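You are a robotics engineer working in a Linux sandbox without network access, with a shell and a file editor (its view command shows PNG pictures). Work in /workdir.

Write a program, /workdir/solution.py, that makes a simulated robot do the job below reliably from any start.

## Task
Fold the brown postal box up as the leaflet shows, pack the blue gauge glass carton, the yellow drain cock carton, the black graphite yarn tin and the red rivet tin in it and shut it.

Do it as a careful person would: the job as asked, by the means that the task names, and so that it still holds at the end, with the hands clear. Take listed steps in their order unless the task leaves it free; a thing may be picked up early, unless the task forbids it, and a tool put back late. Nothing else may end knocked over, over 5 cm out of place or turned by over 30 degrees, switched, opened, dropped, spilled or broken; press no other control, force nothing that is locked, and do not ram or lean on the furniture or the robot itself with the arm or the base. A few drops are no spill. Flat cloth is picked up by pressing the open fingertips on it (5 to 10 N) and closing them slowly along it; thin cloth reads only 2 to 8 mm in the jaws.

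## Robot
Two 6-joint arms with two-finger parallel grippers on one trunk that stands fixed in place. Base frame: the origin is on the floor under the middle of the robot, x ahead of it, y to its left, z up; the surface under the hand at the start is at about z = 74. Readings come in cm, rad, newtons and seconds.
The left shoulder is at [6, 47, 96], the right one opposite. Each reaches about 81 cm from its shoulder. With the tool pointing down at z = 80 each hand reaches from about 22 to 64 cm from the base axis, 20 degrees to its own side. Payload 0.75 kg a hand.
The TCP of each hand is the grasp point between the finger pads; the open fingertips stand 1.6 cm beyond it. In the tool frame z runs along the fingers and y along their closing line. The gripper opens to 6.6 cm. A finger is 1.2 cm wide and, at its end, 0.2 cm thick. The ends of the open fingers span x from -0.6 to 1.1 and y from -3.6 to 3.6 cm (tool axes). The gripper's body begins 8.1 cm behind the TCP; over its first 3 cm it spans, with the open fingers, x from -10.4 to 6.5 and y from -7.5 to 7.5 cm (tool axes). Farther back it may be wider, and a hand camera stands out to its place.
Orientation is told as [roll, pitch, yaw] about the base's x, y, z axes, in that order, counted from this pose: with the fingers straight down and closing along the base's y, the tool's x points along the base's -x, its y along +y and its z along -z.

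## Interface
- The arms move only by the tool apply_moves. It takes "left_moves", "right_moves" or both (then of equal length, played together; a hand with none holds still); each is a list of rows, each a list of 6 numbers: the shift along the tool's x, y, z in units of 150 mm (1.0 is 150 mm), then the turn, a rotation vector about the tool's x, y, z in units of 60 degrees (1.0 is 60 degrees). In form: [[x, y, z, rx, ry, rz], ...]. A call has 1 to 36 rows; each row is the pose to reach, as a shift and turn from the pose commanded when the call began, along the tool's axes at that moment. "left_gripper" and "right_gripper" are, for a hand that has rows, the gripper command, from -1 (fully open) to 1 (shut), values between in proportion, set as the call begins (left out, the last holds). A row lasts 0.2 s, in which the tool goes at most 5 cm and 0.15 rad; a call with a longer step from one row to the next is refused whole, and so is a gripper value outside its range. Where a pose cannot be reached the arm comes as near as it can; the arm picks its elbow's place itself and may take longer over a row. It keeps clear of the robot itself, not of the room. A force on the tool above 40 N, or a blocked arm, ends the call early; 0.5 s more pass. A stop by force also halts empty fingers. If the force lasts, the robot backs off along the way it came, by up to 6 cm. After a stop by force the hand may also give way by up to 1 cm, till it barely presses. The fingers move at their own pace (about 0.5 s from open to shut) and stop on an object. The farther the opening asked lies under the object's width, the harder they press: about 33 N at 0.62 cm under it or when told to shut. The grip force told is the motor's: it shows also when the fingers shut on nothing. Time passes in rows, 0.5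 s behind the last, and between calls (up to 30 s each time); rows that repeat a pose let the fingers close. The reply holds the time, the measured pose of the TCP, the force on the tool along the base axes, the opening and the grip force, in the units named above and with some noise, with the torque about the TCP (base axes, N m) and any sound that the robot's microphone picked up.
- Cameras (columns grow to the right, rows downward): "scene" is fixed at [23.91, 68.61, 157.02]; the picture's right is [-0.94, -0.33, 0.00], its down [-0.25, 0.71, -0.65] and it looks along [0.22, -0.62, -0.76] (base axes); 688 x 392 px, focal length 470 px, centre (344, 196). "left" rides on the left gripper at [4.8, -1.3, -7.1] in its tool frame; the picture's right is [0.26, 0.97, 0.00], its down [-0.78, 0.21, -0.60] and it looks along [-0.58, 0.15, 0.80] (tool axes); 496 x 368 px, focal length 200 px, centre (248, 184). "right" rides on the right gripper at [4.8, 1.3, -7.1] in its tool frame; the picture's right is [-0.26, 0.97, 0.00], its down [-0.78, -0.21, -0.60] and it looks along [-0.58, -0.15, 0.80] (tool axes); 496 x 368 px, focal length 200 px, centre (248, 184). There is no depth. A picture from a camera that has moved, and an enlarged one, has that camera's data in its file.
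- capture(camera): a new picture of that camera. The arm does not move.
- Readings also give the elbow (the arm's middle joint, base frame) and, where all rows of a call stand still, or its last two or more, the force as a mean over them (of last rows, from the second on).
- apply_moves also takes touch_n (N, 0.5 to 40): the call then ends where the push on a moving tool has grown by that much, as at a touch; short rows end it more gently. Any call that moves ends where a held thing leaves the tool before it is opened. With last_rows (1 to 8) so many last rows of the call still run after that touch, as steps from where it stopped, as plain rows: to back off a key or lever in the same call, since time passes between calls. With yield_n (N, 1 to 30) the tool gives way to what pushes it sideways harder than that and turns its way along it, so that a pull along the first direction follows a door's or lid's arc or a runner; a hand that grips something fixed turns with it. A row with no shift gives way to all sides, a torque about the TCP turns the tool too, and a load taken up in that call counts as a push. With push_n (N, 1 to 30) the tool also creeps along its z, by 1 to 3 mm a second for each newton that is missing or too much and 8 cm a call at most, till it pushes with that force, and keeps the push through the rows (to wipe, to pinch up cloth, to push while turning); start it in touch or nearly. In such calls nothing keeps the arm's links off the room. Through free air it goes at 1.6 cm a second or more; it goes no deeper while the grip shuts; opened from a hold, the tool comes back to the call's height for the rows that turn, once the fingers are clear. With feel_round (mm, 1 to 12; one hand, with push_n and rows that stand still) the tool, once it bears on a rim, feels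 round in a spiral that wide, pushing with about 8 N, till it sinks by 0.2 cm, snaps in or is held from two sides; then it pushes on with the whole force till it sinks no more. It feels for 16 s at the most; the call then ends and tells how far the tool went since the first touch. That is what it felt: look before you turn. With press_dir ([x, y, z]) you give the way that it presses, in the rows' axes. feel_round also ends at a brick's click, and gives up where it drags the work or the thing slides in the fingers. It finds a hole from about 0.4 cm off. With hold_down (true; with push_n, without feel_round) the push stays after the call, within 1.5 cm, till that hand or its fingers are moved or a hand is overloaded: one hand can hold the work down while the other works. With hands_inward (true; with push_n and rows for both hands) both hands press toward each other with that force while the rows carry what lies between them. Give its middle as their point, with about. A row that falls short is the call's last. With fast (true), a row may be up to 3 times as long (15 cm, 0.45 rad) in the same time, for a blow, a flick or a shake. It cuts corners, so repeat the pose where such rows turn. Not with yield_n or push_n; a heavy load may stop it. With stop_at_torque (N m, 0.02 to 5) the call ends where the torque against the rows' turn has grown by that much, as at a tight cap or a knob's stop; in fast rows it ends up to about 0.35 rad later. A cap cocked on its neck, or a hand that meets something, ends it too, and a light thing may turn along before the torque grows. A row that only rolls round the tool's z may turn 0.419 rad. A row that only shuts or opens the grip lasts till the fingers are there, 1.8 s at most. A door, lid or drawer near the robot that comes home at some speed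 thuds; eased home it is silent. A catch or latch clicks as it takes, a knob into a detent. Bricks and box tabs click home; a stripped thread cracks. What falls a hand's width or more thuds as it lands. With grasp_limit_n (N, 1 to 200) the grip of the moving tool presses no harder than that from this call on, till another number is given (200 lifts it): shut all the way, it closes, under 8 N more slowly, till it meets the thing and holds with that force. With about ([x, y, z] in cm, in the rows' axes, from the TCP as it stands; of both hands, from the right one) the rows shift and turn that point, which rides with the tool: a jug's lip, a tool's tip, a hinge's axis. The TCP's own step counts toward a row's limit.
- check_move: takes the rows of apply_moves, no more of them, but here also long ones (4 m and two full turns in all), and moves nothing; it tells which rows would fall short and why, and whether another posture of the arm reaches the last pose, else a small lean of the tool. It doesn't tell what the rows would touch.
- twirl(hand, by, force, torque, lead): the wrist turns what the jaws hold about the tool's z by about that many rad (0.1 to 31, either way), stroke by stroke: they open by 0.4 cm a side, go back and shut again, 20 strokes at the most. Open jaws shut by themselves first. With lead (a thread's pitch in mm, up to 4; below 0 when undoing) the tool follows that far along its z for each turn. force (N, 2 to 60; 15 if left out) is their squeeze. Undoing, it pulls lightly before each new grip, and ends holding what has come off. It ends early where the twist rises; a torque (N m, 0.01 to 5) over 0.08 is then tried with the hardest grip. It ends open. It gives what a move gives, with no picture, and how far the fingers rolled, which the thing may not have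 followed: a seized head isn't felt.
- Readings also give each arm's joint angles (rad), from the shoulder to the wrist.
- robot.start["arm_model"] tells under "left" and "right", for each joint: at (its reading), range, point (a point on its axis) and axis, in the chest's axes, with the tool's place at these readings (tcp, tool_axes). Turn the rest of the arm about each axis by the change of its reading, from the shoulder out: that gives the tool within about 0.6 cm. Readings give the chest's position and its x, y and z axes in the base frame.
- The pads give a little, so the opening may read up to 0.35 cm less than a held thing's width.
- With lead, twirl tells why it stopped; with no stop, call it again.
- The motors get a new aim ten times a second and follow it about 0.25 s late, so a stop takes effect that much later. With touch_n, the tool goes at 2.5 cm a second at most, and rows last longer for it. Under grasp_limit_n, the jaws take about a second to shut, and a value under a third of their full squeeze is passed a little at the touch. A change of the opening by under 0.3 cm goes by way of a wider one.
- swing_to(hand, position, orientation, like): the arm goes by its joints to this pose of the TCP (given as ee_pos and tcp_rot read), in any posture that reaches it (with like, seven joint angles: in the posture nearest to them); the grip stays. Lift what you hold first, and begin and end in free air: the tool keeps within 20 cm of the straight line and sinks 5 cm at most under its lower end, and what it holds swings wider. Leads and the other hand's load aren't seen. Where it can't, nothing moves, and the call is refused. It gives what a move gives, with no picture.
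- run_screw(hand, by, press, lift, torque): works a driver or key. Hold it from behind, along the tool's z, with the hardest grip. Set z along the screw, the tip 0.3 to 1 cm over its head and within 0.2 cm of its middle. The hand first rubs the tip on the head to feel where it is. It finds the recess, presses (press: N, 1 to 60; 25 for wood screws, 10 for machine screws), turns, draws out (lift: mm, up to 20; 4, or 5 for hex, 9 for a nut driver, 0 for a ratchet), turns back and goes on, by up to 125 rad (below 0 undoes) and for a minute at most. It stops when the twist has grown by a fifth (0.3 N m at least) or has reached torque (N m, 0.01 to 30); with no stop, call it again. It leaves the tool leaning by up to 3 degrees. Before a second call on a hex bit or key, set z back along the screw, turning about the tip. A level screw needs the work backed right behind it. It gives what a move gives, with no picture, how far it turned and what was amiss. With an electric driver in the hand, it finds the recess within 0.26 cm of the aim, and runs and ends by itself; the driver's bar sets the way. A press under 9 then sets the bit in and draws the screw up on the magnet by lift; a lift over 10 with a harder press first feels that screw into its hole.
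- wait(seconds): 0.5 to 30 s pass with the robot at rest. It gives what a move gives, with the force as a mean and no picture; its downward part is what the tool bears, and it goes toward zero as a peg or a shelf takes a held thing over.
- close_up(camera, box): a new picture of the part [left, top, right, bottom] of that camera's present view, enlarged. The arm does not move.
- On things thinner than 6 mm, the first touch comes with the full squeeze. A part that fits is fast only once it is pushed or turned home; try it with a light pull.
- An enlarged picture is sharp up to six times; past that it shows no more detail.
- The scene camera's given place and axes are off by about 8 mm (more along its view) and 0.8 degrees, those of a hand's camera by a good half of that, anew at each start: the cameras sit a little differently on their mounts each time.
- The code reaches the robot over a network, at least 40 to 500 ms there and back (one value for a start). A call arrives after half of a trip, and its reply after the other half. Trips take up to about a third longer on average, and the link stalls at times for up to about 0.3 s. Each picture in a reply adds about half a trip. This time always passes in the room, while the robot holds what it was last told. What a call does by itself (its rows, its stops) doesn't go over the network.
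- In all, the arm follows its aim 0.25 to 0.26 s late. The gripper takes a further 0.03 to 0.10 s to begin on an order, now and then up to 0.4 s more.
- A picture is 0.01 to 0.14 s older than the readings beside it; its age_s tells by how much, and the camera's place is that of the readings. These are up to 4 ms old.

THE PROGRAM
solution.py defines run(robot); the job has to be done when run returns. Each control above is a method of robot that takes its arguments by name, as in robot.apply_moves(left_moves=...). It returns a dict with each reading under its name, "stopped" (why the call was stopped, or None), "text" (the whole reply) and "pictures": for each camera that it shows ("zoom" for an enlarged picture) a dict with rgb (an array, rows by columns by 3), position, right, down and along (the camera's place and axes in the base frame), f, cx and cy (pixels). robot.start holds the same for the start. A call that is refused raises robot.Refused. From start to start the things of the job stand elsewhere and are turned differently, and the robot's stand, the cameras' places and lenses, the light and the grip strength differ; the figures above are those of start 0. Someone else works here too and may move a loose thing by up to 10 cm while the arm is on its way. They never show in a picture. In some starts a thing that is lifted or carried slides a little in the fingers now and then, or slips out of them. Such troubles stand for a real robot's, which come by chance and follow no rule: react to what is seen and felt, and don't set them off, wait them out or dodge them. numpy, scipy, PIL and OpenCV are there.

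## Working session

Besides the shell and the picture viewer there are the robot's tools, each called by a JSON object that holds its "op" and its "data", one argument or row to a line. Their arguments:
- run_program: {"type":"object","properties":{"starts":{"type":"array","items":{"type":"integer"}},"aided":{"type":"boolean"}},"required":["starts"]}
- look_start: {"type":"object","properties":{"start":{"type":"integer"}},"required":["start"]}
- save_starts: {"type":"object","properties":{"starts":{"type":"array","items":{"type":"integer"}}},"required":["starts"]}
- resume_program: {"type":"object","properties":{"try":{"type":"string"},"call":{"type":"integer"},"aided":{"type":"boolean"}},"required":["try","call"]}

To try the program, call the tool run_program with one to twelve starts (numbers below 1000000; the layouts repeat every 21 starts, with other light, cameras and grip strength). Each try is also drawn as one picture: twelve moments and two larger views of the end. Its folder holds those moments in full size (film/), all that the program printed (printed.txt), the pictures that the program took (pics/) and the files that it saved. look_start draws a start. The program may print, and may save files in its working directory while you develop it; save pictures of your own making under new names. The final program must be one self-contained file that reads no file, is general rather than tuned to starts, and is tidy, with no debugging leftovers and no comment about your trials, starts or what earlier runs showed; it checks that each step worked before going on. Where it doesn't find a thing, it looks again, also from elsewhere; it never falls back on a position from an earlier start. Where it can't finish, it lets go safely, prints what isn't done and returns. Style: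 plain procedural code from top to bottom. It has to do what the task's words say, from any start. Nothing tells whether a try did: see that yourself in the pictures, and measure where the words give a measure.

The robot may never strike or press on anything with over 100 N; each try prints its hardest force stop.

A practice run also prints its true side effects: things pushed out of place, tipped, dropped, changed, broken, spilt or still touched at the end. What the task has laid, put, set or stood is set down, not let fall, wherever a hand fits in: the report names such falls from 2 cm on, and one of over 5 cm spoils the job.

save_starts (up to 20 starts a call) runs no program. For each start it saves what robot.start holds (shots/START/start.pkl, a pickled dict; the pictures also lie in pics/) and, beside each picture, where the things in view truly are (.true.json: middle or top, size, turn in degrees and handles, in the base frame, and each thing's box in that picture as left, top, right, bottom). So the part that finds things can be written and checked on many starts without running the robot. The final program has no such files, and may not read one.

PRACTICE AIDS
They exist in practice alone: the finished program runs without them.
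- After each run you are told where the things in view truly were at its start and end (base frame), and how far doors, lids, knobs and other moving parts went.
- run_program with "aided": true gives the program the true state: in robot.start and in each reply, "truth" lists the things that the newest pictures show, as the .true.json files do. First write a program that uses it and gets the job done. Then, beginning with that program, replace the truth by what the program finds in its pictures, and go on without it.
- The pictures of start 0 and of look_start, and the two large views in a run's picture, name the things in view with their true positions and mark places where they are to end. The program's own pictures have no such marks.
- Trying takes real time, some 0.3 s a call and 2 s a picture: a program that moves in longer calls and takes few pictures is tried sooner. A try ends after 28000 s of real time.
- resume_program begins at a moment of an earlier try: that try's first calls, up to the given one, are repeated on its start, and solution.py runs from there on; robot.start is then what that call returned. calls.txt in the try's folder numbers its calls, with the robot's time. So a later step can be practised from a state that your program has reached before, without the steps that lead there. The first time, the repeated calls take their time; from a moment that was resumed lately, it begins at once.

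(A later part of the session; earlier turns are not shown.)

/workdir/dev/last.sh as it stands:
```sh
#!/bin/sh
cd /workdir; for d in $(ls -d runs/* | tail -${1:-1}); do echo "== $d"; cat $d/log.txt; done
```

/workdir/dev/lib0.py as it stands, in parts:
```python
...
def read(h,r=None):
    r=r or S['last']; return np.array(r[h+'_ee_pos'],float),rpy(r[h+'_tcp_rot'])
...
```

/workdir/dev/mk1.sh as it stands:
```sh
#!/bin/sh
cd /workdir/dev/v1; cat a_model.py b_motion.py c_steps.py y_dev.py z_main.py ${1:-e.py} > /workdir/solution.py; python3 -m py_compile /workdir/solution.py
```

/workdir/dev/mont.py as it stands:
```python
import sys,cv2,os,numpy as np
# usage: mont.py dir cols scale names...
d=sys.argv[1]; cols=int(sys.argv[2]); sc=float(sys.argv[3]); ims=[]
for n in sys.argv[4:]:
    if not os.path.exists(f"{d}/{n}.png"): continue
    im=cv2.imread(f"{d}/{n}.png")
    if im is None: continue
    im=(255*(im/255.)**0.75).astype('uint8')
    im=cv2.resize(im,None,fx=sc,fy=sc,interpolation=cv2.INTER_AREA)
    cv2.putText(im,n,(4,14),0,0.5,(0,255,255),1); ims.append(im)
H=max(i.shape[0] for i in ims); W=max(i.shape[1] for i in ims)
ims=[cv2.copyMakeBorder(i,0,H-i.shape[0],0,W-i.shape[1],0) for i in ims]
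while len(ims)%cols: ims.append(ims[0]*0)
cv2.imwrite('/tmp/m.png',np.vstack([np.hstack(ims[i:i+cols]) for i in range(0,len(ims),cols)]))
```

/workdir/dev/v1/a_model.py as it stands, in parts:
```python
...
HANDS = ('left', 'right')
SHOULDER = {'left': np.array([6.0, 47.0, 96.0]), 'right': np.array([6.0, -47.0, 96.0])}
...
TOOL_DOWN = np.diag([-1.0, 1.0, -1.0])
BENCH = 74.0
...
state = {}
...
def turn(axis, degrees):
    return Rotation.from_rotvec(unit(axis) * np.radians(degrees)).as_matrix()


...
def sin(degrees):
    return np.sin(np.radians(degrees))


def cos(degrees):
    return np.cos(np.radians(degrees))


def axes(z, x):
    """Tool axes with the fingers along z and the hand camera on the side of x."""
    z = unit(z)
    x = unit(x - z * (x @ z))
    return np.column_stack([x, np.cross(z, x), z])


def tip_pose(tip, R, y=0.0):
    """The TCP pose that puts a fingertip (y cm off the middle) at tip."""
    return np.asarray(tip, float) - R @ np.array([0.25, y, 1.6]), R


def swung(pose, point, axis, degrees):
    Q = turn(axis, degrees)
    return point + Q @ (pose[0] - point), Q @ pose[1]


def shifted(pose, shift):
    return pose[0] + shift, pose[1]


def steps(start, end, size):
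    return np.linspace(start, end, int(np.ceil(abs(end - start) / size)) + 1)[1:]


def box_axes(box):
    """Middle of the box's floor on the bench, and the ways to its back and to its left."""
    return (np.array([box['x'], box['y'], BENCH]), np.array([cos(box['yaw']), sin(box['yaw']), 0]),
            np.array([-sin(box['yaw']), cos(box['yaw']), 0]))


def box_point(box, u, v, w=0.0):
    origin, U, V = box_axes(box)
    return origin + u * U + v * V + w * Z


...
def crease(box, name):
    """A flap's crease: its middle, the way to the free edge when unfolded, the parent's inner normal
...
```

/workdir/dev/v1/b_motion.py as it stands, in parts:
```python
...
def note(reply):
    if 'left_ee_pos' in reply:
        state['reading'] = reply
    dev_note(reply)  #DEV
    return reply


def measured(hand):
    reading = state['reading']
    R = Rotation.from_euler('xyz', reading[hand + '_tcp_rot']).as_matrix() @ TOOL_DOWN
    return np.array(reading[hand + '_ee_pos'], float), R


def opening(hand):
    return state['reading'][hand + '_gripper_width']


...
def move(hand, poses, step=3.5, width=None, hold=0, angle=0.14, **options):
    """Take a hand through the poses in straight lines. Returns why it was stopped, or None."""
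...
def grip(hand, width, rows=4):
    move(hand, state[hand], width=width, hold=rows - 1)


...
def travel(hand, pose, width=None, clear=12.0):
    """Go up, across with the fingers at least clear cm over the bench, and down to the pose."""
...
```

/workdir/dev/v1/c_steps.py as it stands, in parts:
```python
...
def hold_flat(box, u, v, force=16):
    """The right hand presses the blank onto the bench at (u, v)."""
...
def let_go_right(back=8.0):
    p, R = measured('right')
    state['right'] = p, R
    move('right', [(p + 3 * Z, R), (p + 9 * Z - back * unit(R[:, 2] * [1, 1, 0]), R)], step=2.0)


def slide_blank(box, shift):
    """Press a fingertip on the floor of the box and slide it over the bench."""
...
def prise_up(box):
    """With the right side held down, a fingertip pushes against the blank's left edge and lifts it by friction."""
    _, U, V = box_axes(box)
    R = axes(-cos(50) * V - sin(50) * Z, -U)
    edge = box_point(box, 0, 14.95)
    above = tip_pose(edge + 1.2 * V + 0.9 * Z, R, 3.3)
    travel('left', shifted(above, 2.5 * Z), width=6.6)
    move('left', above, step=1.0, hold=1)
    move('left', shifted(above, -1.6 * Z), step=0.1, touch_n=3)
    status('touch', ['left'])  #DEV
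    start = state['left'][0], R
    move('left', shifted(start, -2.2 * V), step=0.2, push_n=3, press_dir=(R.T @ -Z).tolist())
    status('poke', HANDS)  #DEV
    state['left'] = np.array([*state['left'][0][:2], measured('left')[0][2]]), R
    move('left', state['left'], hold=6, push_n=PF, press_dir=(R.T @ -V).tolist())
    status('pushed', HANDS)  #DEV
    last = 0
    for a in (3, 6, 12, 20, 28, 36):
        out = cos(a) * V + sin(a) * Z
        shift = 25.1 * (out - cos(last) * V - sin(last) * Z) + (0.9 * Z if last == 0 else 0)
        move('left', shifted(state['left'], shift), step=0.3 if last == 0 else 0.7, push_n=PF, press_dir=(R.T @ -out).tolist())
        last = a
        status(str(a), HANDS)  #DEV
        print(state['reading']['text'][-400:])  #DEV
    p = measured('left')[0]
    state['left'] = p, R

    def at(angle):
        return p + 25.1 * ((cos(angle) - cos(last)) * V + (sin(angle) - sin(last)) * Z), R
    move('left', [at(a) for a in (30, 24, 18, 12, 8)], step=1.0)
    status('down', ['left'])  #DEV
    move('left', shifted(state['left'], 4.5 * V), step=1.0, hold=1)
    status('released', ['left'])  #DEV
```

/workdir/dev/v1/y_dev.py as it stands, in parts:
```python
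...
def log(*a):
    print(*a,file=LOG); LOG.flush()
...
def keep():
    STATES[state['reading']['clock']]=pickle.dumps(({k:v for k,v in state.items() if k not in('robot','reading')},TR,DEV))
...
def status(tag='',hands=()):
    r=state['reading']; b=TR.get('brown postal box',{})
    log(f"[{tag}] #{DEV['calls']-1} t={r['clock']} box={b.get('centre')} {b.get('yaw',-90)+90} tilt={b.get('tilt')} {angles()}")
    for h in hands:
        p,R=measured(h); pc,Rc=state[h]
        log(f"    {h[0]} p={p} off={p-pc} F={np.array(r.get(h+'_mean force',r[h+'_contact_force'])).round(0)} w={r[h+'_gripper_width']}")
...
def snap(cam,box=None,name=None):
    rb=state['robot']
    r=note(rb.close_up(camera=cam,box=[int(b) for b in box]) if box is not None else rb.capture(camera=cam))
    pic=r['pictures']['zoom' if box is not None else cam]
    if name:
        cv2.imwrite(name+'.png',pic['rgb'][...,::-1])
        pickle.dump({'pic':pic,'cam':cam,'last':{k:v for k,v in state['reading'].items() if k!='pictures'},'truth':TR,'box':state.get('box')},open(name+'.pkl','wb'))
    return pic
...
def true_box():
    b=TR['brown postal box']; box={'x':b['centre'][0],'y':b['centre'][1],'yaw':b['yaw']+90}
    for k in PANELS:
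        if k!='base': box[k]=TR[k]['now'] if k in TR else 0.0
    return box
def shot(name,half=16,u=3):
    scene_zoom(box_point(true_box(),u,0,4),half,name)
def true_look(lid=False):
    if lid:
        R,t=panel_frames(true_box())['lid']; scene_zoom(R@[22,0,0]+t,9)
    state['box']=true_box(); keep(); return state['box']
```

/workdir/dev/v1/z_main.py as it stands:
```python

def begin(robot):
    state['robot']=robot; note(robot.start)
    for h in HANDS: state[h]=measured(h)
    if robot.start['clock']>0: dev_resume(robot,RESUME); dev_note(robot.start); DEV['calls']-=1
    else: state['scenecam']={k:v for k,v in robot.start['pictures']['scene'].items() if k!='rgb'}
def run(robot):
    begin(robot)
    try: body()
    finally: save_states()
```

{"op": "resume_program", "data": {
  "try": "runs/020_start10",
  "call": 8,
  "aided": true
}}

```text
start 10: the program ran to its end; ended at 47 s after 14 calls; force stops 0; side effects: post box is still touched; picture: runs/021_start10/film.png
truly, at the start (base frame, cm): brown postal box middle [42.6, 28.2, 74.1], turned -63.0 degrees; blue gauge glass carton middle [43.2, -1.3, 76.0], turned -82.0 degrees; brown postal box inside top [42.8, 28.2, 74.3], turned -63.0 degrees; yellow drain cock carton middle [31.6, -2.5, 76.0], turned -82.0 degrees; black graphite yarn tin middle [44.5, -10.4, 75.9], turned -82.0 degrees; red rivet tin middle [32.9, -11.6, 75.9], turned -82.0 degrees; order board middle [37.6, -5.9, 74.5], turned -82.0 degrees; brown postal box front wall middle [33.6, 23.6, 74.1], turned to -0.0 degrees (shut 90.0, open 0.0); brown postal box wall top middle [31.2, 22.3, 74.1], turned to -0.0 degrees (shut 90.0, open 0.0); brown postal box inner wall middle [28.8, 21.1, 74.1], turned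 to -0.0 degrees (shut 90.0, open 0.0); brown postal box right front ear middle [39.2, 12.3, 74.1], turned to -0.0 degrees (shut 90.0, open 0.0); brown postal box right side middle [48.3, 17.0, 74.1], turned to 0.0 degrees (shut 90.0, open 0.0); brown postal box left front ear middle [27.8, 34.7, 74.1], turned to -0.0 degrees (shut 90.0, open 0.0); brown postal box left side middle [36.9, 39.4, 74.1], turned to 0.0 degrees (shut 90.0, open 0.0); brown postal box back wall middle [51.6, 32.7, 74.1], turned to -0.0 degrees (shut 90.0, open 0.0); brown postal box right back ear middle [57.2, 21.5, 74.1], turned to 0.0 degrees (shut 90.0, open 0.0)
truly, at the end (base frame, cm): brown postal box middle [39.0, 26.6, 74.2], turned -67.0 degrees; blue gauge glass carton middle [43.2, -1.3, 76.0], turned -82.0 degrees; brown postal box inside top [39.2, 26.7, 74.3], turned -67.0 degrees; yellow drain cock carton middle [31.6, -2.5, 76.0], turned -82.0 degrees; black graphite yarn tin middle [44.5, -10.4, 75.9], turned -82.0 degrees; red rivet tin middle [32.9, -11.6, 75.9], turned -82.0 degrees; brown postal box right side middle [44.0, 15.1, 74.6], turned to 10.7 degrees (shut 90.0, open 0.0); brown postal box right front ear middle [34.6, 11.1, 74.6], turned to 0.2 degrees (shut 90.0, open 0.0); brown postal box left side middle [34.0, 38.2, 74.2], turned to 0.9 degrees (shut 90.0, open 0.0); brown postal box left front ear middle [24.6, 34.1, 74.2], turned to -0.1 degrees (shut 90.0, open 0.0); brown postal box front wall middle [29.8, 22.6, 74.2], turned to 0.5 degrees (shut 90.0, open 0.0); brown postal box right back ear middle [53.2, 19.1, 74.6], turned to 0.5 degrees (shut 90.0, open 0.0); brown postal box left back ear middle [43.3, 42.1, 74.2], turned to 0.1 degrees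 (shut 90.0, open 0.0); brown postal box wall top middle [27.3, 21.5, 74.2], turned to -0.0 degrees (shut 90.0, open 0.0); brown postal box inner wall middle [24.8, 20.5, 74.2], turned to -0.0 degrees (shut 90.0, open 0.0); brown postal box back wall middle [48.3, 30.6, 74.2], turned to 0.3 degrees (shut 90.0, open 0.0)
truly, parts that move: brown postal box front wall turns from 90 (shut) to 0 (open) degrees: -0 at the start, -0 to 2.6 on the way, 0.5 at the end; brown postal box wall top turns from 90 (shut) to 0 (open) degrees: -0 at the start, -0 to -0 on the way, -0 at the end; brown postal box inner wall turns from 90 (shut) to 0 (open) degrees: -0 at the start, -0 to -0 on the way, -0 at the end; brown postal box right front ear turns from 90 (shut) to 0 (open) degrees: -0 at the start, -0 to 0.2 on the way, 0.2 at the end; brown postal box right side turns from 90 (shut) to 0 (open) degrees: 0 at the start, 0 to 31.3 on the way, 10.7 at the end; brown postal box left front ear turns from 90 (shut) to 0 (open) degrees: -0 at the start, -0.1 to -0 on the way, -0.1 at the end; brown postal box left side turns from 90 (shut) to 0 (open) degrees: 0 at the start, 0 to 13.8 on the way, 0.9 at the end; brown postal box back wall turns from 90 (shut) to 0 (open) degrees: -0 at the start, -0 to 8.8 on the way, 0.3 at the end
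.1, 18.2]
right_still pressing with: 16
right_torque: [0.12, -0.05, 0.02]
right_gripper_width: 0.01
right_grip_force: 25.6
right_joint angles: [1.072, 1.173, 0.0, 0.866, -0.005, 0.26, 0.003]
right_elbow: [20.17, -20.72, 102.28]
left joints allow a turn about the tool's z of: [1.745, -4.189]
chest position: [-0.01, -0.02, 95.99]
chest axes: [[1.0, 0.0, 0.0003], [0.0, 1.0, 0.0], [-0.0003, 0.0, 1.0]]
9.2, 18.2]
right_still pressing with: 16
right_torque: [0.14, -0.09, 0.03]
right_gripper_width: 0.01
right_grip_force: 26.3
right_joint angles: [1.072, 1.175, 0.0, 0.862, -0.005, 0.26, 0.003]
right_elbow: [20.17, -20.72, 102.28]
left joints allow a turn about the tool's z of: [1.92, -4.014]
chest position: [-0.01, -0.02, 95.99]
chest axes: [[1.0, 0.0, 0.0003], [0.0, 1.0, 0.0], [-0.0003, 0.0, 1.0]]
-7.8, 18.7]
right_still pressing with: 16
right_torque: [0.1, -0.06, 0.01]
right_gripper_width: 0.01
right_grip_force: 25.7
right_joint angles: [1.072, 1.175, 0.0, 0.862, -0.005, 0.26, 0.003]
right_elbow: [20.17, -20.72, 102.28]
left joints allow a turn about the tool's z of: [2.094, -3.84]
chest position: [-0.01, -0.02, 95.99]
chest axes: [[1.0, 0.0, 0.0002], [0.0, 1.0, 0.0], [-0.0002, 0.0, 1.0]]
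.1]
right_still pressing with: 16
right_torque: [0.14, -0.08, 0.03]
right_gripper_width: 0.01
right_grip_force: 25.7
right_joint angles: [1.072, 1.175, 0.0, 0.86, -0.005, 0.26, 0.003]
right_elbow: [20.55, -20.62, 102.12]
left joints allow a turn about the tool's z of: [2.443, -3.665]
chest position: [-0.02, -0.01, 95.99]
chest axes: [[1.0, 0.0, 0.0003], [0.0, 1.0, -0.0001], [-0.0003, 0.0001, 1.0]]
5]
right_still pressing with: 16
right_torque: [0.05, 0.01, -0.01]
right_gripper_width: 0.01
right_grip_force: 25.8
right_joint angles: [1.072, 1.176, 0.0, 0.859, -0.003, 0.26, 0.003]
right_elbow: [20.53, -20.32, 102.04]
left joints allow a turn about the tool's z of: [2.618, -3.316]
chest position: [-0.02, -0.01, 95.99]
chest axes: [[1.0, 0.0, 0.0004], [0.0, 1.0, -0.0001], [-0.0004, 0.0001, 1.0]]
1.6, 17.6]
right_still pressing with: 16
right_torque: [-0.1, 0.13, -0.04]
right_gripper_width: 0.01
right_grip_force: 25.8
right_joint angles: [1.07, 1.176, 0.0, 0.859, -0.003, 0.26, 0.003]
right_elbow: [20.53, -20.32, 102.04]
left joints allow a turn about the tool's z of: [2.793, -3.142]
chest position: [-0.03, -0.02, 95.99]
chest axes: [[1.0, 0.0, 0.0004], [0.0, 1.0, 0.0], [-0.0004, 0.0, 1.0]]
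```

```bash
sh /workdir/dev/last.sh
```

```text
== runs/021_start10
resumed 17.1 17.1
[touch] #11 t=24.4 box=[37.7, 28.5, 74.2] 26.0 tilt=0 
    l p=[30.45 41.41 77.08] off=[0. 0. 0.] F=[0. 0. 0.] w=6.55
[poke] #12 t=27.4 box=[38.2, 27.8, 74.2] 25.0 tilt=0 
    l p=[31.42 40.07 77.13] off=[0.01 0.64 0.05] F=[-7.  8. 10.] w=6.57
    r p=[40.26 15.89 75.34] off=[ 0.44  0.31 -0.03] F=[-3. -6. 18.] w=0.01
[pushed] #13 t=29.6 box=[38.3, 27.6, 74.2] 25.0 tilt=0 
    l p=[31.51 39.88 77.13] off=[0.1  0.45 0.  ] F=[-7.  7.  7.] w=6.59
    r p=[40.29 15.9  75.34] off=[ 0.47  0.32 -0.03] F=[-5. -9. 18.] w=0.01
[3] #14 t=32.1 box=[38.4, 27.4, 74.7] 24.0 tilt=3 ls=2 rs=3
    l p=[31.65 39.54 78.86] off=[ 0.22  0.14 -0.48] F=[  2.   8. -10.] w=6.6
    r p=[40.31 15.91 75.34] off=[ 0.49  0.33 -0.03] F=[-5. -9. 18.] w=0.01
[6] #15 t=33.2 box=[38.5, 27.3, 75.2] 24.0 tilt=6 ls=3 rs=6 bw=2
    l p=[31.74 39.42 80.11] off=[ 0.27  0.11 -0.54] F=[-0.  8. -9.] w=6.6
    r p=[40.34 15.95 75.34] off=[ 0.52  0.37 -0.03] F=[-5. -9. 18.] w=0.01
[12] #16 t=34.8 box=[38.4, 27.1, 76.1] 25.0 tilt=11 ls=4 rs=11 bw=3
    l p=[31.8  38.85 82.57] off=[ 0.15 -0.09 -0.68] F=[-1.  6. -8.] w=6.6
    r p=[40.35 15.96 75.34] off=[ 0.53  0.38 -0.03] F=[-5. -8. 19.] w=0.01
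[20] #17 t=36.8 box=[38.6, 26.7, 77.2] 25.0 tilt=18 ls=8 rs=18 fw=2 bw=5
    l p=[32.26 37.83 85.67] off=[ 0.18 -0.24 -0.94] F=[-3.  7. -7.] w=6.6
    r p=[40.37 15.96 75.34] off=[ 0.55  0.38 -0.03] F=[-4. -7. 17.] w=0.01
[28] #18 t=38.7 box=[38.9, 26.1, 78.4] 25.0 tilt=25 ls=10 rs=25 fw=2 bw=7
    l p=[33.04 36.42 88.65] off=[ 0.34 -0.37 -1.16] F=[-4.  8. -5.] w=6.6
    r p=[40.4  15.98 75.35] off=[ 0.58  0.4  -0.02] F=[-5. -9. 20.] w=0.01
[36] #19 t=40.6 box=[39.3, 25.5, 79.4] 25.0 tilt=31 ls=14 rs=31 fw=3 bw=9
    l p=[34.   34.69 91.49] off=[ 0.48 -0.43 -1.29] F=[-5.  9. -1.] w=6.6
    r p=[40.47 15.93 75.36] off=[ 0.65  0.35 -0.01] F=[ 1. -2. 18.] w=0.01
[down] #20 t=44.1 box=[39.1, 26.5, 75.4] 23.0 tilt=7 ls=8 rs=11 fw=2
    l p=[32.6  38.55 81.07] off=[ 0.59 -0.23  0.84] F=[-2. 10.  6.] w=6.6
[released] #21 t=46.1 box=[39.0, 26.6, 74.2] 23.0 tilt=0 rs=11
    l p=[30.29 41.63 80.8 ] off=[ 0.26 -1.19  0.57] F=[ 7.  1. -8.] w=6.6
```

```bash
cd /workdir/dev/v1 && python3 - <<'EOF'
s=open('c_steps.py').read()
a=s.index("    start = state['left'][0], R\n    move('left', shifted(start, -2.2")
s=s[:a]+'''    start = state['left'][0], R
    move('left', shifted(start, -2.0 * V), step=0.25, push_n=2, press_dir=(R.T @ -Z).tolist())
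    status('poke', HANDS)  #DEV
    state['left'] = np.array([*state['left'][0][:2], measured('left')[0][2]]), R
    move('left', state['left'], hold=3, push_n=PF, press_dir=(R.T @ -V).tolist())
    last = 0
    for angles in ([1, 2, 3.5, 5.5, 8, 11, 14], [18, 22, 26, 30, 34, 36], [32, 28, 24, 20, 16]):
        sag = (0.9 if last == 0 else -0.9 if angles[0] < last else 0) * Z
        path = [shifted(state['left'], sag + 25.1 * ((cos(a) - cos(last)) * V + (sin(a) - sin(last)) * Z)) for a in angles]
        middle = np.mean(angles)
        move('left', path, step=0.9, push_n=PF, press_dir=(R.T @ (-cos(middle) * V - sin(middle) * Z)).tolist())
        last = angles[-1]
        status(str(last), HANDS)  #DEV
    tip = measured('left')[0] + R @ [0.25, 3.3, 1.6]
    state['left'] = measured('left')[0], R
    move('left', shifted(state['left'], 5 * V), step=1.0, hold=1)
    status('released', ['left'])  #DEV
    slid = (tip - edge) @ V + 25.1 - np.sqrt(25.1 ** 2 - (tip[2] - BENCH) ** 2)
    return moved(box, slid * V)


def moved(box, shift, yaw=0.0):
    return {**box, 'x': box['x'] + shift[0], 'y': box['y'] + shift[1], 'yaw': box['yaw'] + yaw}


def pinch_pose(box, name, angle, lift, camera, depth=1.9, along=0.0):
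    """The hand's pose with the flap between the jaws at this angle, the fingertips depth cm from its crease
    and the crease lift cm above its place."""
    point, out, normal, axis = crease(box, name)
    way = cos(angle) * out + sin(angle) * normal
    side = axis if axis @ camera > 0 else -axis
    return tip_pose(point + lift * Z + depth * way - along * side, axes(-way, side))


def holds_card():
    return 0.1 < opening('left') < 0.6


def carried(pose, box, goal):
    """Where a hand that holds the box at pose is when the box stands at goal."""
    pose = swung(pose, box_point(box, 0, 0), Z, goal['yaw'] - box['yaw'])
    return shifted(pose, box_point(goal, 0, 0) - box_point(box, 0, 0))


def fold_left_side(box, goal):
    _, U, V = box_axes(box)
    grasp = pinch_pose(box, 'left side', 35, 2.2, -U)
    move('left', [shifted(grasp, 5 * V + 0.4 * Z), shifted(grasp, 0.4 * Z)], step=1.2, hold=1)
    status('around', ['left'])  #DEV
    grip('left', 0)
    status('pinched', ['left'])  #DEV
    path = []
    for a in (12, 20, 28, 36, 44, 52, 56, 44, 32, 20, 8):
        lifted = moved(box, 20.3 * (cos(a) - 1) * V)
        path.append(pinch_pose(lifted, 'left side', 60 if len(path) > 4 else 35 + 5 * len(path), 20.3 * sin(a) + (0.7 if len(path) < 7 else 0), -U))
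    move('left', path[:7], step=1.5)
    status('raised', HANDS)  #DEV
    move('left', path[7:], step=2)
    let_go_right()
    status('free', ['left'])  #DEV
    move('left', pinch_pose(box, 'left side', 80, 0.8, -U), step=1)
    half = {**box, 'y': max(box['y'], goal['y'])}
    move('left', [pinch_pose(b, 'left side', 80, 0.8, -box_axes(b)[1]) for b in (half, goal)], step=1.5, angle=0.07)
    status('reposed', ['left'])  #DEV
    over_fold(goal, 'left side', -box_axes(goal)[1], 80, 140)
    release()


def over_fold(box, name, camera, start, end, rest=80):
    move('left', [pinch_pose(box, name, a, 0.5, camera) for a in steps(start, end, 7.5)], hold=5)
    status(f'{name} {end}', ['left'])  #DEV
    move('left', [pinch_pose(box, name, a, 0.5, camera) for a in steps(end, rest, 7.5)], hold=1)


def release(width=3.5, back=6.0):
    grip('left', width, 3)
    move('left', shifted(state['left'], -back * state['left'][1][:, 2]), step=2)
    status('released', ['left'])  #DEV


def fold_right_side(box, goal):
    _, U, V = box_axes(box)
    grasp = pinch_pose(box, 'right side', 42, 1.0, -U)
    travel('left', shifted(grasp, -4.5 * V + 2 * Z), width=4.6)
    move('left', [shifted(grasp, -4.5 * V + 0.4 * Z), shifted(grasp, 0.4 * Z)], step=1.2, hold=1)
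    status('around', ['left'])  #DEV
    grip('left', 0)
    status('pinched', ['left'])  #DEV
    over_fold(box, 'right side', -U, 42, 140)
    move('left', pinch_pose(goal, 'right side', 80, 0.6, -box_axes(goal)[1]), step=1.5, angle=0.07, hold=1)
    release()

'''
open('c_steps.py','w').write(s)
EOF
cat > e.py <<'EOF'
PF=5
def body():
    box=true_look()
    if np.linalg.norm((box_point(box,-4,-14)-SHOULDER['right'])[:2])>70 and box['x']>39:
        slide_blank(box,(37.5-box['x'])*X)
    box=true_look(); status('canon')
    hold_flat(box,-3,-14.3,19)
    box=true_look(); box=prise_up(box); log(box['x'],box['y'])
    fold_left_side(box,{**box,'x':37,'y':30,'yaw':0}); shot('s1')
    box=true_look()
    fold_right_side(box,{**box,'x':35,'y':21.5,'yaw':0}); shot('s2')
EOF
sh /workdir/dev/mk1.sh
```

```text
(no output)
```

{"op": "run_program", "data": {
  "starts": [10],
  "aided": true
}}

```text
start 10: the program ran to its end; ended at 80 s after 38 calls; force stops 1, the hardest at 40 N; side effects: none; picture: runs/022_start10/film.png
truly, at the start (base frame, cm): brown postal box middle [42.6, 28.2, 74.1], turned -63.0 degrees; blue gauge glass carton middle [43.2, -1.3, 76.0], turned -82.0 degrees; brown postal box inside top [42.8, 28.2, 74.3], turned -63.0 degrees; yellow drain cock carton middle [31.6, -2.5, 76.0], turned -82.0 degrees; black graphite yarn tin middle [44.5, -10.4, 75.9], turned -82.0 degrees; red rivet tin middle [32.9, -11.6, 75.9], turned -82.0 degrees; order board middle [37.6, -5.9, 74.5], turned -82.0 degrees; brown postal box front wall middle [33.6, 23.6, 74.1], turned to -0.0 degrees (shut 90.0, open 0.0); brown postal box wall top middle [31.2, 22.3, 74.1], turned to -0.0 degrees (shut 90.0, open 0.0); brown postal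 box inner wall middle [28.8, 21.1, 74.1], turned to -0.0 degrees (shut 90.0, open 0.0); brown postal box right front ear middle [39.2, 12.3, 74.1], turned to -0.0 degrees (shut 90.0, open 0.0); brown postal box right side middle [48.3, 17.0, 74.1], turned to 0.0 degrees (shut 90.0, open 0.0); brown postal box left front ear middle [27.8, 34.7, 74.1], turned to -0.0 degrees (shut 90.0, open 0.0); brown postal box left side middle [36.9, 39.4, 74.1], turned to 0.0 degrees (shut 90.0, open 0.0); brown postal box back wall middle [51.6, 32.7, 74.1], turned to -0.0 degrees (shut 90.0, open 0.0); brown postal box right back ear middle [57.2, 21.5, 74.1], turned to 0.0 degrees (shut 90.0, open 0.0)
truly, at the end (base frame, cm): brown postal box middle [37.7, 27.3, 74.2], turned -65.0 degrees; blue gauge glass carton middle [43.2, -1.3, 76.0], turned -82.0 degrees; brown postal box inside top [37.9, 27.4, 74.3], turned -65.0 degrees; yellow drain cock carton middle [31.6, -2.5, 76.0], turned -82.0 degrees; black graphite yarn tin middle [44.5, -10.4, 75.9], turned -82.0 degrees; brown postal box right front ear middle [33.6, 11.6, 74.2], turned to 0.2 degrees (shut 90.0, open 0.0); brown postal box right side middle [43.0, 15.9, 74.2], turned to -0.1 degrees (shut 90.0, open 0.0); brown postal box right back ear middle [52.1, 20.0, 74.2], turned to 0.3 degrees (shut 90.0, open 0.0); order board middle [37.6, -5.9, 74.5], turned -82.0 degrees; brown postal box back wall middle [46.9, 31.5, 74.2], turned to 0.0 degrees (shut 90.0, open 0.0); brown postal box front wall middle [28.6, 23.1, 74.2], turned to 0.0 degrees (shut 90.0, open 0.0); brown postal box wall top middle [26.1, 22.0, 74.2], turned to -0.0 degrees (shut 90.0, open 0.0); brown postal box inner wall middle [23.6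, 20.9, 74.2], turned to -0.0 degrees (shut 90.0, open 0.0); brown postal box right lid wing middle [60.7, 25.1, 74.2], turned to 1.3 degrees (shut 90.0, open 0.0); brown postal box lid middle [55.6, 35.4, 74.2], turned to -0.0 degrees (shut 90.0, open 0.0); brown postal box left side middle [32.5, 38.7, 74.2], turned to 0.8 degrees (shut 90.0, open 0.0)
truly, parts that move: brown postal box front wall turns from 90 (shut) to 0 (open) degrees: -0 at the start, -0 to 0.1 on the way, 0 at the end; brown postal box wall top turns from 90 (shut) to 0 (open) degrees: -0 at the start, -0 to -0 on the way, -0 at the end; brown postal box inner wall turns from 90 (shut) to 0 (open) degrees: -0 at the start, -0 to -0 on the way, -0 at the end; brown postal box right front ear turns from 90 (shut) to 0 (open) degrees: -0 at the start, -0 to 0.2 on the way, 0.2 at the end; brown postal box right side turns from 90 (shut) to 0 (open) degrees: 0 at the start, -0.1 to 0.1 on the way, -0.1 at the end; brown postal box left front ear turns from 90 (shut) to 0 (open) degrees: -0 at the start, -0.1 to -0 on the way, -0.1 at the end; brown postal box left side turns from 90 (shut) to 0 (open) degrees: 0 at the start, 0 to 0.9 on the way, 0.8 at the end; brown postal box back wall turns from 90 (shut) to 0 (open) degrees: -0 at the start, -0 to -0 on the way, 0 at the end
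```

```bash
sh /workdir/dev/last.sh
```

```text
== runs/022_start10
[slid] #4 t=8.3 box=[37.9, 28.4, 74.1] 26.0 tilt=0 
    l p=[38.11 28.18 75.93] off=[ 1.36 -0.02 -0.27] F=[12. -2.  6.] w=0.0
[canon] #5 t=9.7 box=[37.6, 28.4, 74.1] 26.0 tilt=0 
[hold lean 42.0 want [40.73 13.46 75.96]] #8 t=17.1 box=[37.9, 29.0, 74.2] 26.0 tilt=0 
    r p=[41.48 14.74 75.38] off=[0. 0. 0.] F=[ -7. -12.  12.] w=0.0
[touch] #11 t=24.4 box=[37.9, 29.0, 74.2] 26.0 tilt=0 
    l p=[30.55 41.85 77.11] off=[0. 0. 0.] F=[-2. -0.  0.] w=6.57
[poke] #12 t=26.8 box=[38.2, 28.7, 74.2] 26.0 tilt=0 
    l p=[31.19 40.82 77.14] off=[-0.24  0.77  0.03] F=[-8.  8.  2.] w=6.57
    r p=[42.02 15.16 75.35] off=[ 0.54  0.42 -0.03] F=[ 4.  5. 18.] w=0.0
[14] #14 t=31.3 box=[38.3, 28.6, 74.2] 26.0 tilt=0 
    l p=[31.49 39.14 83.74] off=[-0.26 -0.24 -0.37] F=[-1. -0. -8.] w=6.57
    r p=[42.04 15.15 75.36] off=[ 0.56  0.41 -0.02] F=[ 2.  4. 19.] w=0.0
  !! short left [ 0.6  -2.   -1.66] 1deg goal [33.53 35.74 92.79] t=34.3
[36] #15 t=34.3 box=[38.3, 28.6, 74.2] 26.0 tilt=0 
    l p=[34.13 33.74 91.13] off=[ 0.6  -2.   -1.66] F=[ 1.  1. -7.] w=6.57
    r p=[42.04 15.15 75.36] off=[ 0.56  0.41 -0.02] F=[ 2.  4. 18.] w=0.0
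  !! short left [ 2.2  -4.02 -1.69] 1deg goal [31.85 39.18 84.06] t=37.2
[16] #16 t=37.2 box=[38.3, 28.6, 74.2] 26.0 tilt=0 
    l p=[34.05 35.16 82.37] off=[ 2.2  -4.02 -1.69] F=[ 1. -0.  4.] w=6.57
    r p=[42.03 15.15 75.36] off=[ 0.55  0.41 -0.02] F=[ 2.  2. 18.] w=0.0
[released] #17 t=39.1 box=[38.3, 28.6, 74.2] 26.0 tilt=0 
    l p=[31.62 39.57 82.04] off=[-0.24 -0.08 -0.33] F=[ 8.  0. -9.] w=6.57
40.406804018940406 23.860290089880056
[around] #18 t=41.9 box=[38.3, 28.6, 74.2] 26.0 tilt=0 
    l p=[34.47 35.59 78.62] off=[-0.45 -0.09 -0.14] F=[-5. -0.  6.] w=6.57
[pinched] #19 t=43.8 box=[38.3, 28.6, 74.2] 26.0 tilt=0 
    l p=[34.57 35.62 78.58] off=[-0.35 -0.06 -0.18] F=[-4.  0.  5.] w=0.0
[raised] #20 t=48.2 box=[38.3, 28.6, 74.2] 26.0 tilt=0 
    l p=[38.8  27.12 94.14] off=[-0.53  0.49 -0.57] F=[-8.  3. -1.] w=0.0
    r p=[42.03 15.15 75.36] off=[ 0.55  0.41 -0.02] F=[ 2.  1. 17.] w=0.0
  !! short right [-0.64 -1.23 -5.37] 6deg goal [38.02  8.23 84.36] t=53.5
[free] #22 t=53.5 box=[37.7, 27.3, 74.2] 25.0 tilt=0 
    l p=[35.26 34.5  79.96] off=[-0.24  0.   -0.05] F=[ 1. -1.  4.] w=0.0
[reposed] #24 t=58.1 box=[37.7, 27.3, 74.2] 25.0 tilt=0 
    l p=[36.78 40.91 78.18] off=[-0.47  0.14 -0.22] F=[-8. -0.  2.] w=0.0
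[left side 140] #25 t=61.6 box=[37.7, 27.3, 74.2] 25.0 tilt=0 
    l p=[36.96 37.77 76.76] off=[-0.29  0.29 -0.14] F=[-6.  5.  5.] w=0.0
[released] #28 t=67.0 box=[37.7, 27.3, 74.2] 25.0 tilt=0 
    l p=[36.73 41.74 83.11] off=[-0.52 -0.07 -0.9 ] F=[-1. -0. -8.] w=3.51
  !! short left [-1.07  4.59  5.61] 11deg goal [45.22 11.76 79.49] t=70.1
  !! STOP left stopped in row 2 (left hand): the force on the tool passed its limit at 40 N (the readings are from after the stop); the commanded pose is now the mea
[around] #31 t=71.2 box=[37.7, 27.3, 74.2] 25.0 tilt=0 
    l p=[44.54 16.08 85.67] off=[0. 0. 0.] F=[ 1. -1.  0.] w=4.61
[pinched] #32 t=72.9 box=[37.7, 27.3, 74.2] 25.0 tilt=0 
    l p=[44.54 16.08 85.68] off=[0.   0.   0.01] F=[ 1. -1.  0.] w=0.0
  !! short left [ 3.11 -4.63  5.97] 87deg goal [41.09 20.63 76.9 ] t=74.1
[right side 140] #33 t=74.1 box=[37.7, 27.3, 74.2] 25.0 tilt=0 
    l p=[44.2  16.   82.87] off=[ 3.11 -4.63  5.97] F=[-3.  3.  6.] w=0.0
  !! short left [ 1.52 -1.49  4.36] 28deg goal [42.48 17.65 78.1 ] t=75.0
  !! short left [8.32 5.08 4.3 ] 35deg goal [35.25 10.73 78.2 ] t=76.0
  !! short left [8.33 5.12 4.24] 35deg goal [35.25 10.73 78.2 ] t=78.1
  !! short left [ 8.48  5.95 -0.39] 35deg goal [35.25  9.69 84.11] t=79.0
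[released] #37 t=79.0 box=[37.7, 27.3, 74.2] 25.0 tilt=0 
    l p=[43.73 15.64 83.72] off=[ 8.48  5.95 -0.39] F=[-24.  24.   5.] w=3.5
```

```bash
cd /workdir/dev/v1 && cat >> b_motion.py <<'EOF'

def swing(hand, pose):
    """Go to a pose in free air by the joints; this also makes the commanded pose known again."""
    orientation = Rotation.from_matrix(pose[1] @ TOOL_DOWN).as_euler('xyz')
    note(state['robot'].swing_to(hand=hand, position=pose[0].tolist(), orientation=orientation.tolist(),
                                 like=state['reading'][hand + '_joint angles']))
    state[hand] = pose
    keep()  #DEV

EOF
cat > e.py <<'EOF'
RESUME='/workdir/runs/022_start10'
def trial(phi,tw,PF,step,down,name=None,wait=3):
    box=true_look(); _,U,V=box_axes(box)
    R=axes(-cos(phi)*V-sin(phi)*Z,-U)
    R=turn(Z,tw[0])@turn(V,tw[1])@R
    edge=box_point(box,0,14.95)
    above=tip_pose(edge+1.4*V+0.9*Z,R,3.3)
    t0=state['reading']['clock']
    swing('left',shifted(above,2*Z)); t1=state['reading']['clock']
    move('left',above,step=1.0,hold=1,width=6.6)
    move('left',shifted(above,-1.6*Z),step=0.1,touch_n=3); zt=measured('left')[0][2]
    move('left',shifted((state['left'][0],R),-2.0*V),step=0.25,push_n=down,press_dir=(R.T@-Z).tolist())
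    if name=='a': log(state['reading']['text'])
    F=lambda:np.array([np.array(state['reading']['left_contact_force'])@w for w in (V,Z)]).round(0)
    f1=F(); z1=measured('left')[0][2]-zt
    move('left',state['left'],hold=wait,push_n=PF,press_dir=(R.T@-V).tolist()); f2=F(); z2=measured('left')[0][2]-zt
    if name: snap('left',[275,130,357,191],name=name+'0')
    out=[]
    for dz in (1.5,1.5,2.0):
        move('left',shifted(state['left'],dz*Z),step=step,push_n=PF,press_dir=(R.T@-V).tolist()); out.append((TR['brown postal box']['tilt'],*F()))
        if name and len(out)==1: snap('left',[275,130,357,191],name=name+'1')
        if out[-1][0]<1 and len(out)>1: break
    else: move('left',shifted(state['left'],-4*Z),step=1.0)
    move('left',shifted(state['left'],4*V+0.5*Z),step=1.5)
    b=true_box(); rp=measured('right')[0]+measured('right')[1]@[0.25,0,1.6]-box_point(b,0,0)
    log(phi,tw,PF,step,down,'swing',round(t1-t0,1),'F',f1,f2,'dz',round(z1,2),round(z2,2),'lift',np.array(out).tolist(),'R v',round(rp@V,1))
    return rp@V
def rehold():
    move('right',shifted(state['right'],9*Z),step=2)
    box=true_look(); swing('right',shifted(measured('right'),2*Z)); hold_flat(box,-3,-14.0,18)
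def body():
    for args in [(50,(0,0),5,0.7,2,'a'),(50,(0,0),6,0.3,3,'b',6),(50,(10,10),6,0.3,3,'c'),(50,(10,-10),6,0.3,3,'d'),(68,(0,0),6,0.3,3,'e'),(68,(10,10),6,0.3,3),(68,(10,-10),6,0.3,3),(36,(0,0),6,0.3,3,'f'),(80,(0,0),6,0.3,3)]:
        if trial(*args)>-11.5: rehold()
EOF
sh /workdir/dev/mk1.sh
```

```text
(no output)
```

{"op": "resume_program", "data": {
  "try": "runs/022_start10",
  "call": 8,
  "aided": true
}}

```text
start 10: the program ran to its end; ended at 167 s after 92 calls; force stops 1, the hardest at 40 N; side effects: post box right side is still touched; picture: runs/023_start10/film.png
truly, at the start (base frame, cm): brown postal box middle [42.6, 28.2, 74.1], turned -63.0 degrees; blue gauge glass carton middle [43.2, -1.3, 76.0], turned -82.0 degrees; brown postal box inside top [42.8, 28.2, 74.3], turned -63.0 degrees; yellow drain cock carton middle [31.6, -2.5, 76.0], turned -82.0 degrees; black graphite yarn tin middle [44.5, -10.4, 75.9], turned -82.0 degrees; red rivet tin middle [32.9, -11.6, 75.9], turned -82.0 degrees; order board middle [37.6, -5.9, 74.5], turned -82.0 degrees; brown postal box front wall middle [33.6, 23.6, 74.1], turned to -0.0 degrees (shut 90.0, open 0.0); brown postal box wall top middle [31.2, 22.3, 74.1], turned to -0.0 degrees (shut 90.0, open 0.0); brown postal box inner wall middle [28.8, 21.1, 74.1], turned to -0.0 degrees (shut 90.0, open 0.0); brown postal box right front ear middle [39.2, 12.3, 74.1], turned to -0.0 degrees (shut 90.0, open 0.0); brown postal box right side middle [48.3, 17.0, 74.1], turned to 0.0 degrees (shut 90.0, open 0.0); brown postal box left front ear middle [27.8, 34.7, 74.1], turned to -0.0 degrees (shut 90.0, open 0.0); brown postal box left side middle [36.9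, 39.4, 74.1], turned to 0.0 degrees (shut 90.0, open 0.0); brown postal box back wall middle [51.6, 32.7, 74.1], turned to -0.0 degrees (shut 90.0, open 0.0); brown postal box right back ear middle [57.2, 21.5, 74.1], turned to 0.0 degrees (shut 90.0, open 0.0)
truly, at the end (base frame, cm): brown postal box middle [40.4, 27.2, 74.2], turned -62.0 degrees; blue gauge glass carton middle [43.2, -1.3, 76.0], turned -82.0 degrees; brown postal box inside top [40.5, 27.3, 74.3], turned -62.0 degrees; black graphite yarn tin middle [44.5, -10.4, 75.9], turned -82.0 degrees; brown postal box right side middle [46.2, 16.1, 74.1], turned to -0.1 degrees (shut 90.0, open 0.0); brown postal box right front ear middle [37.2, 11.3, 74.2], turned to 0.6 degrees (shut 90.0, open 0.0); brown postal box left side middle [34.5, 38.3, 74.2], turned to 0.9 degrees (shut 90.0, open 0.0); brown postal box left front ear middle [25.5, 33.5, 74.2], turned to -0.0 degrees (shut 90.0, open 0.0); brown postal box left back ear middle [43.4, 43.0, 74.2], turned to -0.0 degrees (shut 90.0, open 0.0); brown postal box right back ear middle [55.1, 20.8, 74.2], turned to 0.3 degrees (shut 90.0, open 0.0); brown postal box front wall middle [31.5, 22.5, 74.2], turned to 0.3 degrees (shut 90.0, open 0.0); brown postal box wall top middle [29.0, 21.2, 74.2], turned to -0.0 degrees (shut 90.0, open 0.0); brown postal box inner wall middle [26.7, 19.9, 74.2], turned to -0.0 degrees (shut 90.0, open 0.0); brown postal box back wall middle [49.3, 31.9, 74.2], turned to -0.0 degrees (shut 90.0, open 0.0); order board middle [37.6, -5.9, 74.5], turned -82.0 degrees; brown postal box left lid wing middle [52.6, 46.7, 74.2], turned to 0.0 degrees (shut 90.0, open 0.0)
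truly, parts that move: brown postal box front wall turns from 90 (shut) to 0 (open) degrees: -0 at the start, -0 to 0.4 on the way, 0.3 at the end; brown postal box wall top turns from 90 (shut) to 0 (open) degrees: -0 at the start, -0 to -0 on the way, -0 at the end; brown postal box inner wall turns from 90 (shut) to 0 (open) degrees: -0 at the start, -0 to -0 on the way, -0 at the end; brown postal box right front ear turns from 90 (shut) to 0 (open) degrees: -0 at the start, -0 to 0.6 on the way, 0.6 at the end; brown postal box right side turns from 90 (shut) to 0 (open) degrees: 0 at the start, -0.2 to 9.6 on the way, -0.1 at the end; brown postal box left front ear turns from 90 (shut) to 0 (open) degrees: -0 at the start, -0 to 0.1 on the way, -0 at the end; brown postal box left side turns from 90 (shut) to 0 (open) degrees: 0 at the start, -0.1 to 2.7 on the way, 0.9 at the end; brown postal box back wall turns from 90 (shut) to 0 (open) degrees: -0 at the start, -0.1 to 2.6 on the way, -0 at the end
```

```bash
sh /workdir/dev/last.sh; cd /workdir; python3 dev/mont.py $(ls -d runs/* | tail -1) 4 0.7 a0 a1 b0 b1 c0 c1 d0 d1 e0 e1 f0 f1
```

```text
== runs/023_start10
resumed 17.1 17.1
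clock: 24.9
left_ee_pos: [32.16, 40.56, 77.7]
left_tcp_rot: [-0.699, -0.005, 0.45]
left_contact_force: [-5.0, 0.0, 5.3]
left_torque: [-0.23, -0.05, -0.14]
left_gripper_width: 6.59
left_grip_force: 0.0
left_joint angles: [-0.246, 0.332, 0.0, 2.618, 1.548, 0.682, -1.278]
left_elbow: [21.01, 50.57, 122.34]
right_ee_pos: [41.83, 15.25, 75.36]
right_tcp_rot: [-0.002, -0.824, 1.049]
right_contact_force: [-0.6, 1.6, 19.2]
right_still pressing with: 19
right_torque: [-0.14, 0.1, 0.0]
right_gripper_width: 0.01
right_grip_force: 26.0
right_joint angles: [1.049, 1.187, 0.0, 0.826, -0.002, 0.307, 0.0]
right_elbow: [20.99, -20.87, 101.96]
left joints allow a turn about the tool's z of: [1.745, -4.363]
chest position: [-0.01, -0.03, 95.99]
chest axes: [[1.0, 0.0, 0.0003], [0.0, 1.0, 0.0001], [-0.0003, -0.0001, 1.0]]
  !! short left [ 0.6  -2.11 -0.8 ] 1deg goal [32.24 40.56 80.91] t=30.0
  !! short left [ 1.23 -2.17 -0.66] 0deg goal [30.48 44.16 81.41] t=31.4
50 (0, 0) 5 0.7 2 swing 2.4 F [2. 5.] [3. 5.] dz -0.21 -0.26 lift [[0.0, 1.0, -8.0], [0.0, 1.0, -8.0]] R v -13.5
  !! STOP left stopped in row 6 (left hand): the force on the tool passed its limit at 40 N (the readings are from after the stop); the commanded pose is now the mea
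  !! short left [ 0.93 -2.94 -0.37] 1deg goal [31.66 42.13 78.63] t=43.1
  !! short left [ 1.57 -4.14 -0.4 ] 1deg goal [31.66 42.13 80.13] t=45.2
  !! short left [ 2.11 -3.98 -0.38] 1deg goal [29.91 45.73 80.63] t=46.6
50 (0, 0) 6 0.3 3 swing 1.0 F [-1. -1.] [3. 4.] dz 0.05 0.06 lift [[0.0, 1.0, -8.0], [0.0, 1.0, -9.0]] R v -12.1
  !! short left [ 1.07 -2.65 -0.21] 1deg goal [32.92 39.48 80.06] t=60.3
  !! short left [ 1.79 -2.68  0.  ] 0deg goal [31.04 43.02 80.56] t=61.7
50 (10, 10) 6 0.3 3 swing 1.1 F [4. 2.] [5. 2.] dz 0.17 0.2 lift [[0.0, 1.0, -8.0], [0.0, 1.0, -7.0]] R v -10.6
[hold lean 42.0 want [42.76 11.88 75.96]] #43 t=70.3 box=[40.0, 27.6, 74.2] 29.0 tilt=0 
    r p=[43.46 12.82 75.43] off=[0. 0. 0.] F=[ -8. -13.  16.] w=0.01
50 (10, -10) 6 0.3 3 swing 1.7 F [10.  3.] [11.  4.] dz 0.03 0.03 lift [[0.0, 2.0, -9.0], [0.0, 3.0, -10.0]] R v -13.6
  !! short left [ 1.27 -2.09 -0.09] 0deg goal [32.43 41.83 80.17] t=101.6
68 (0, 0) 6 0.3 3 swing 2.3 F [10. 14.] [11. 14.] dz 0.24 0.23 lift [[0.0, 0.0, -7.0], [0.0, 1.0, -8.0]] R v -13.6
  !! short left [ 1.06 -1.99 -0.07] 0deg goal [33.19 42.28 80.07] t=115.5
68 (10, 10) 6 0.3 3 swing 1.1 F [6. 7.] [11.  9.] dz 0.15 0.15 lift [[0.0, 1.0, -9.0], [0.0, 0.0, -9.0]] R v -13.6
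68 (10, -10) 6 0.3 3 swing 1.7 F [9. 4.] [12.  8.] dz 0.04 0.01 lift [[0.0, 1.0, -3.0], [0.0, -2.0, -3.0]] R v -13.4
36 (0, 0) 6 0.3 3 swing 1.8 F [17. 12.] [10.  5.] dz 0.0 0.0 lift [[2.0, 8.0, -12.0], [5.0, 8.0, -11.0], [10.0, 5.0, -10.0]] R v -13.2
80 (0, 0) 6 0.3 3 swing 2.3 F [6. 3.] [11.  9.] dz 0.13 -0.03 lift [[2.0, 7.0, -10.0], [5.0, 10.0, -10.0], [0.0, -0.0, -8.0]] R v -13.1
```

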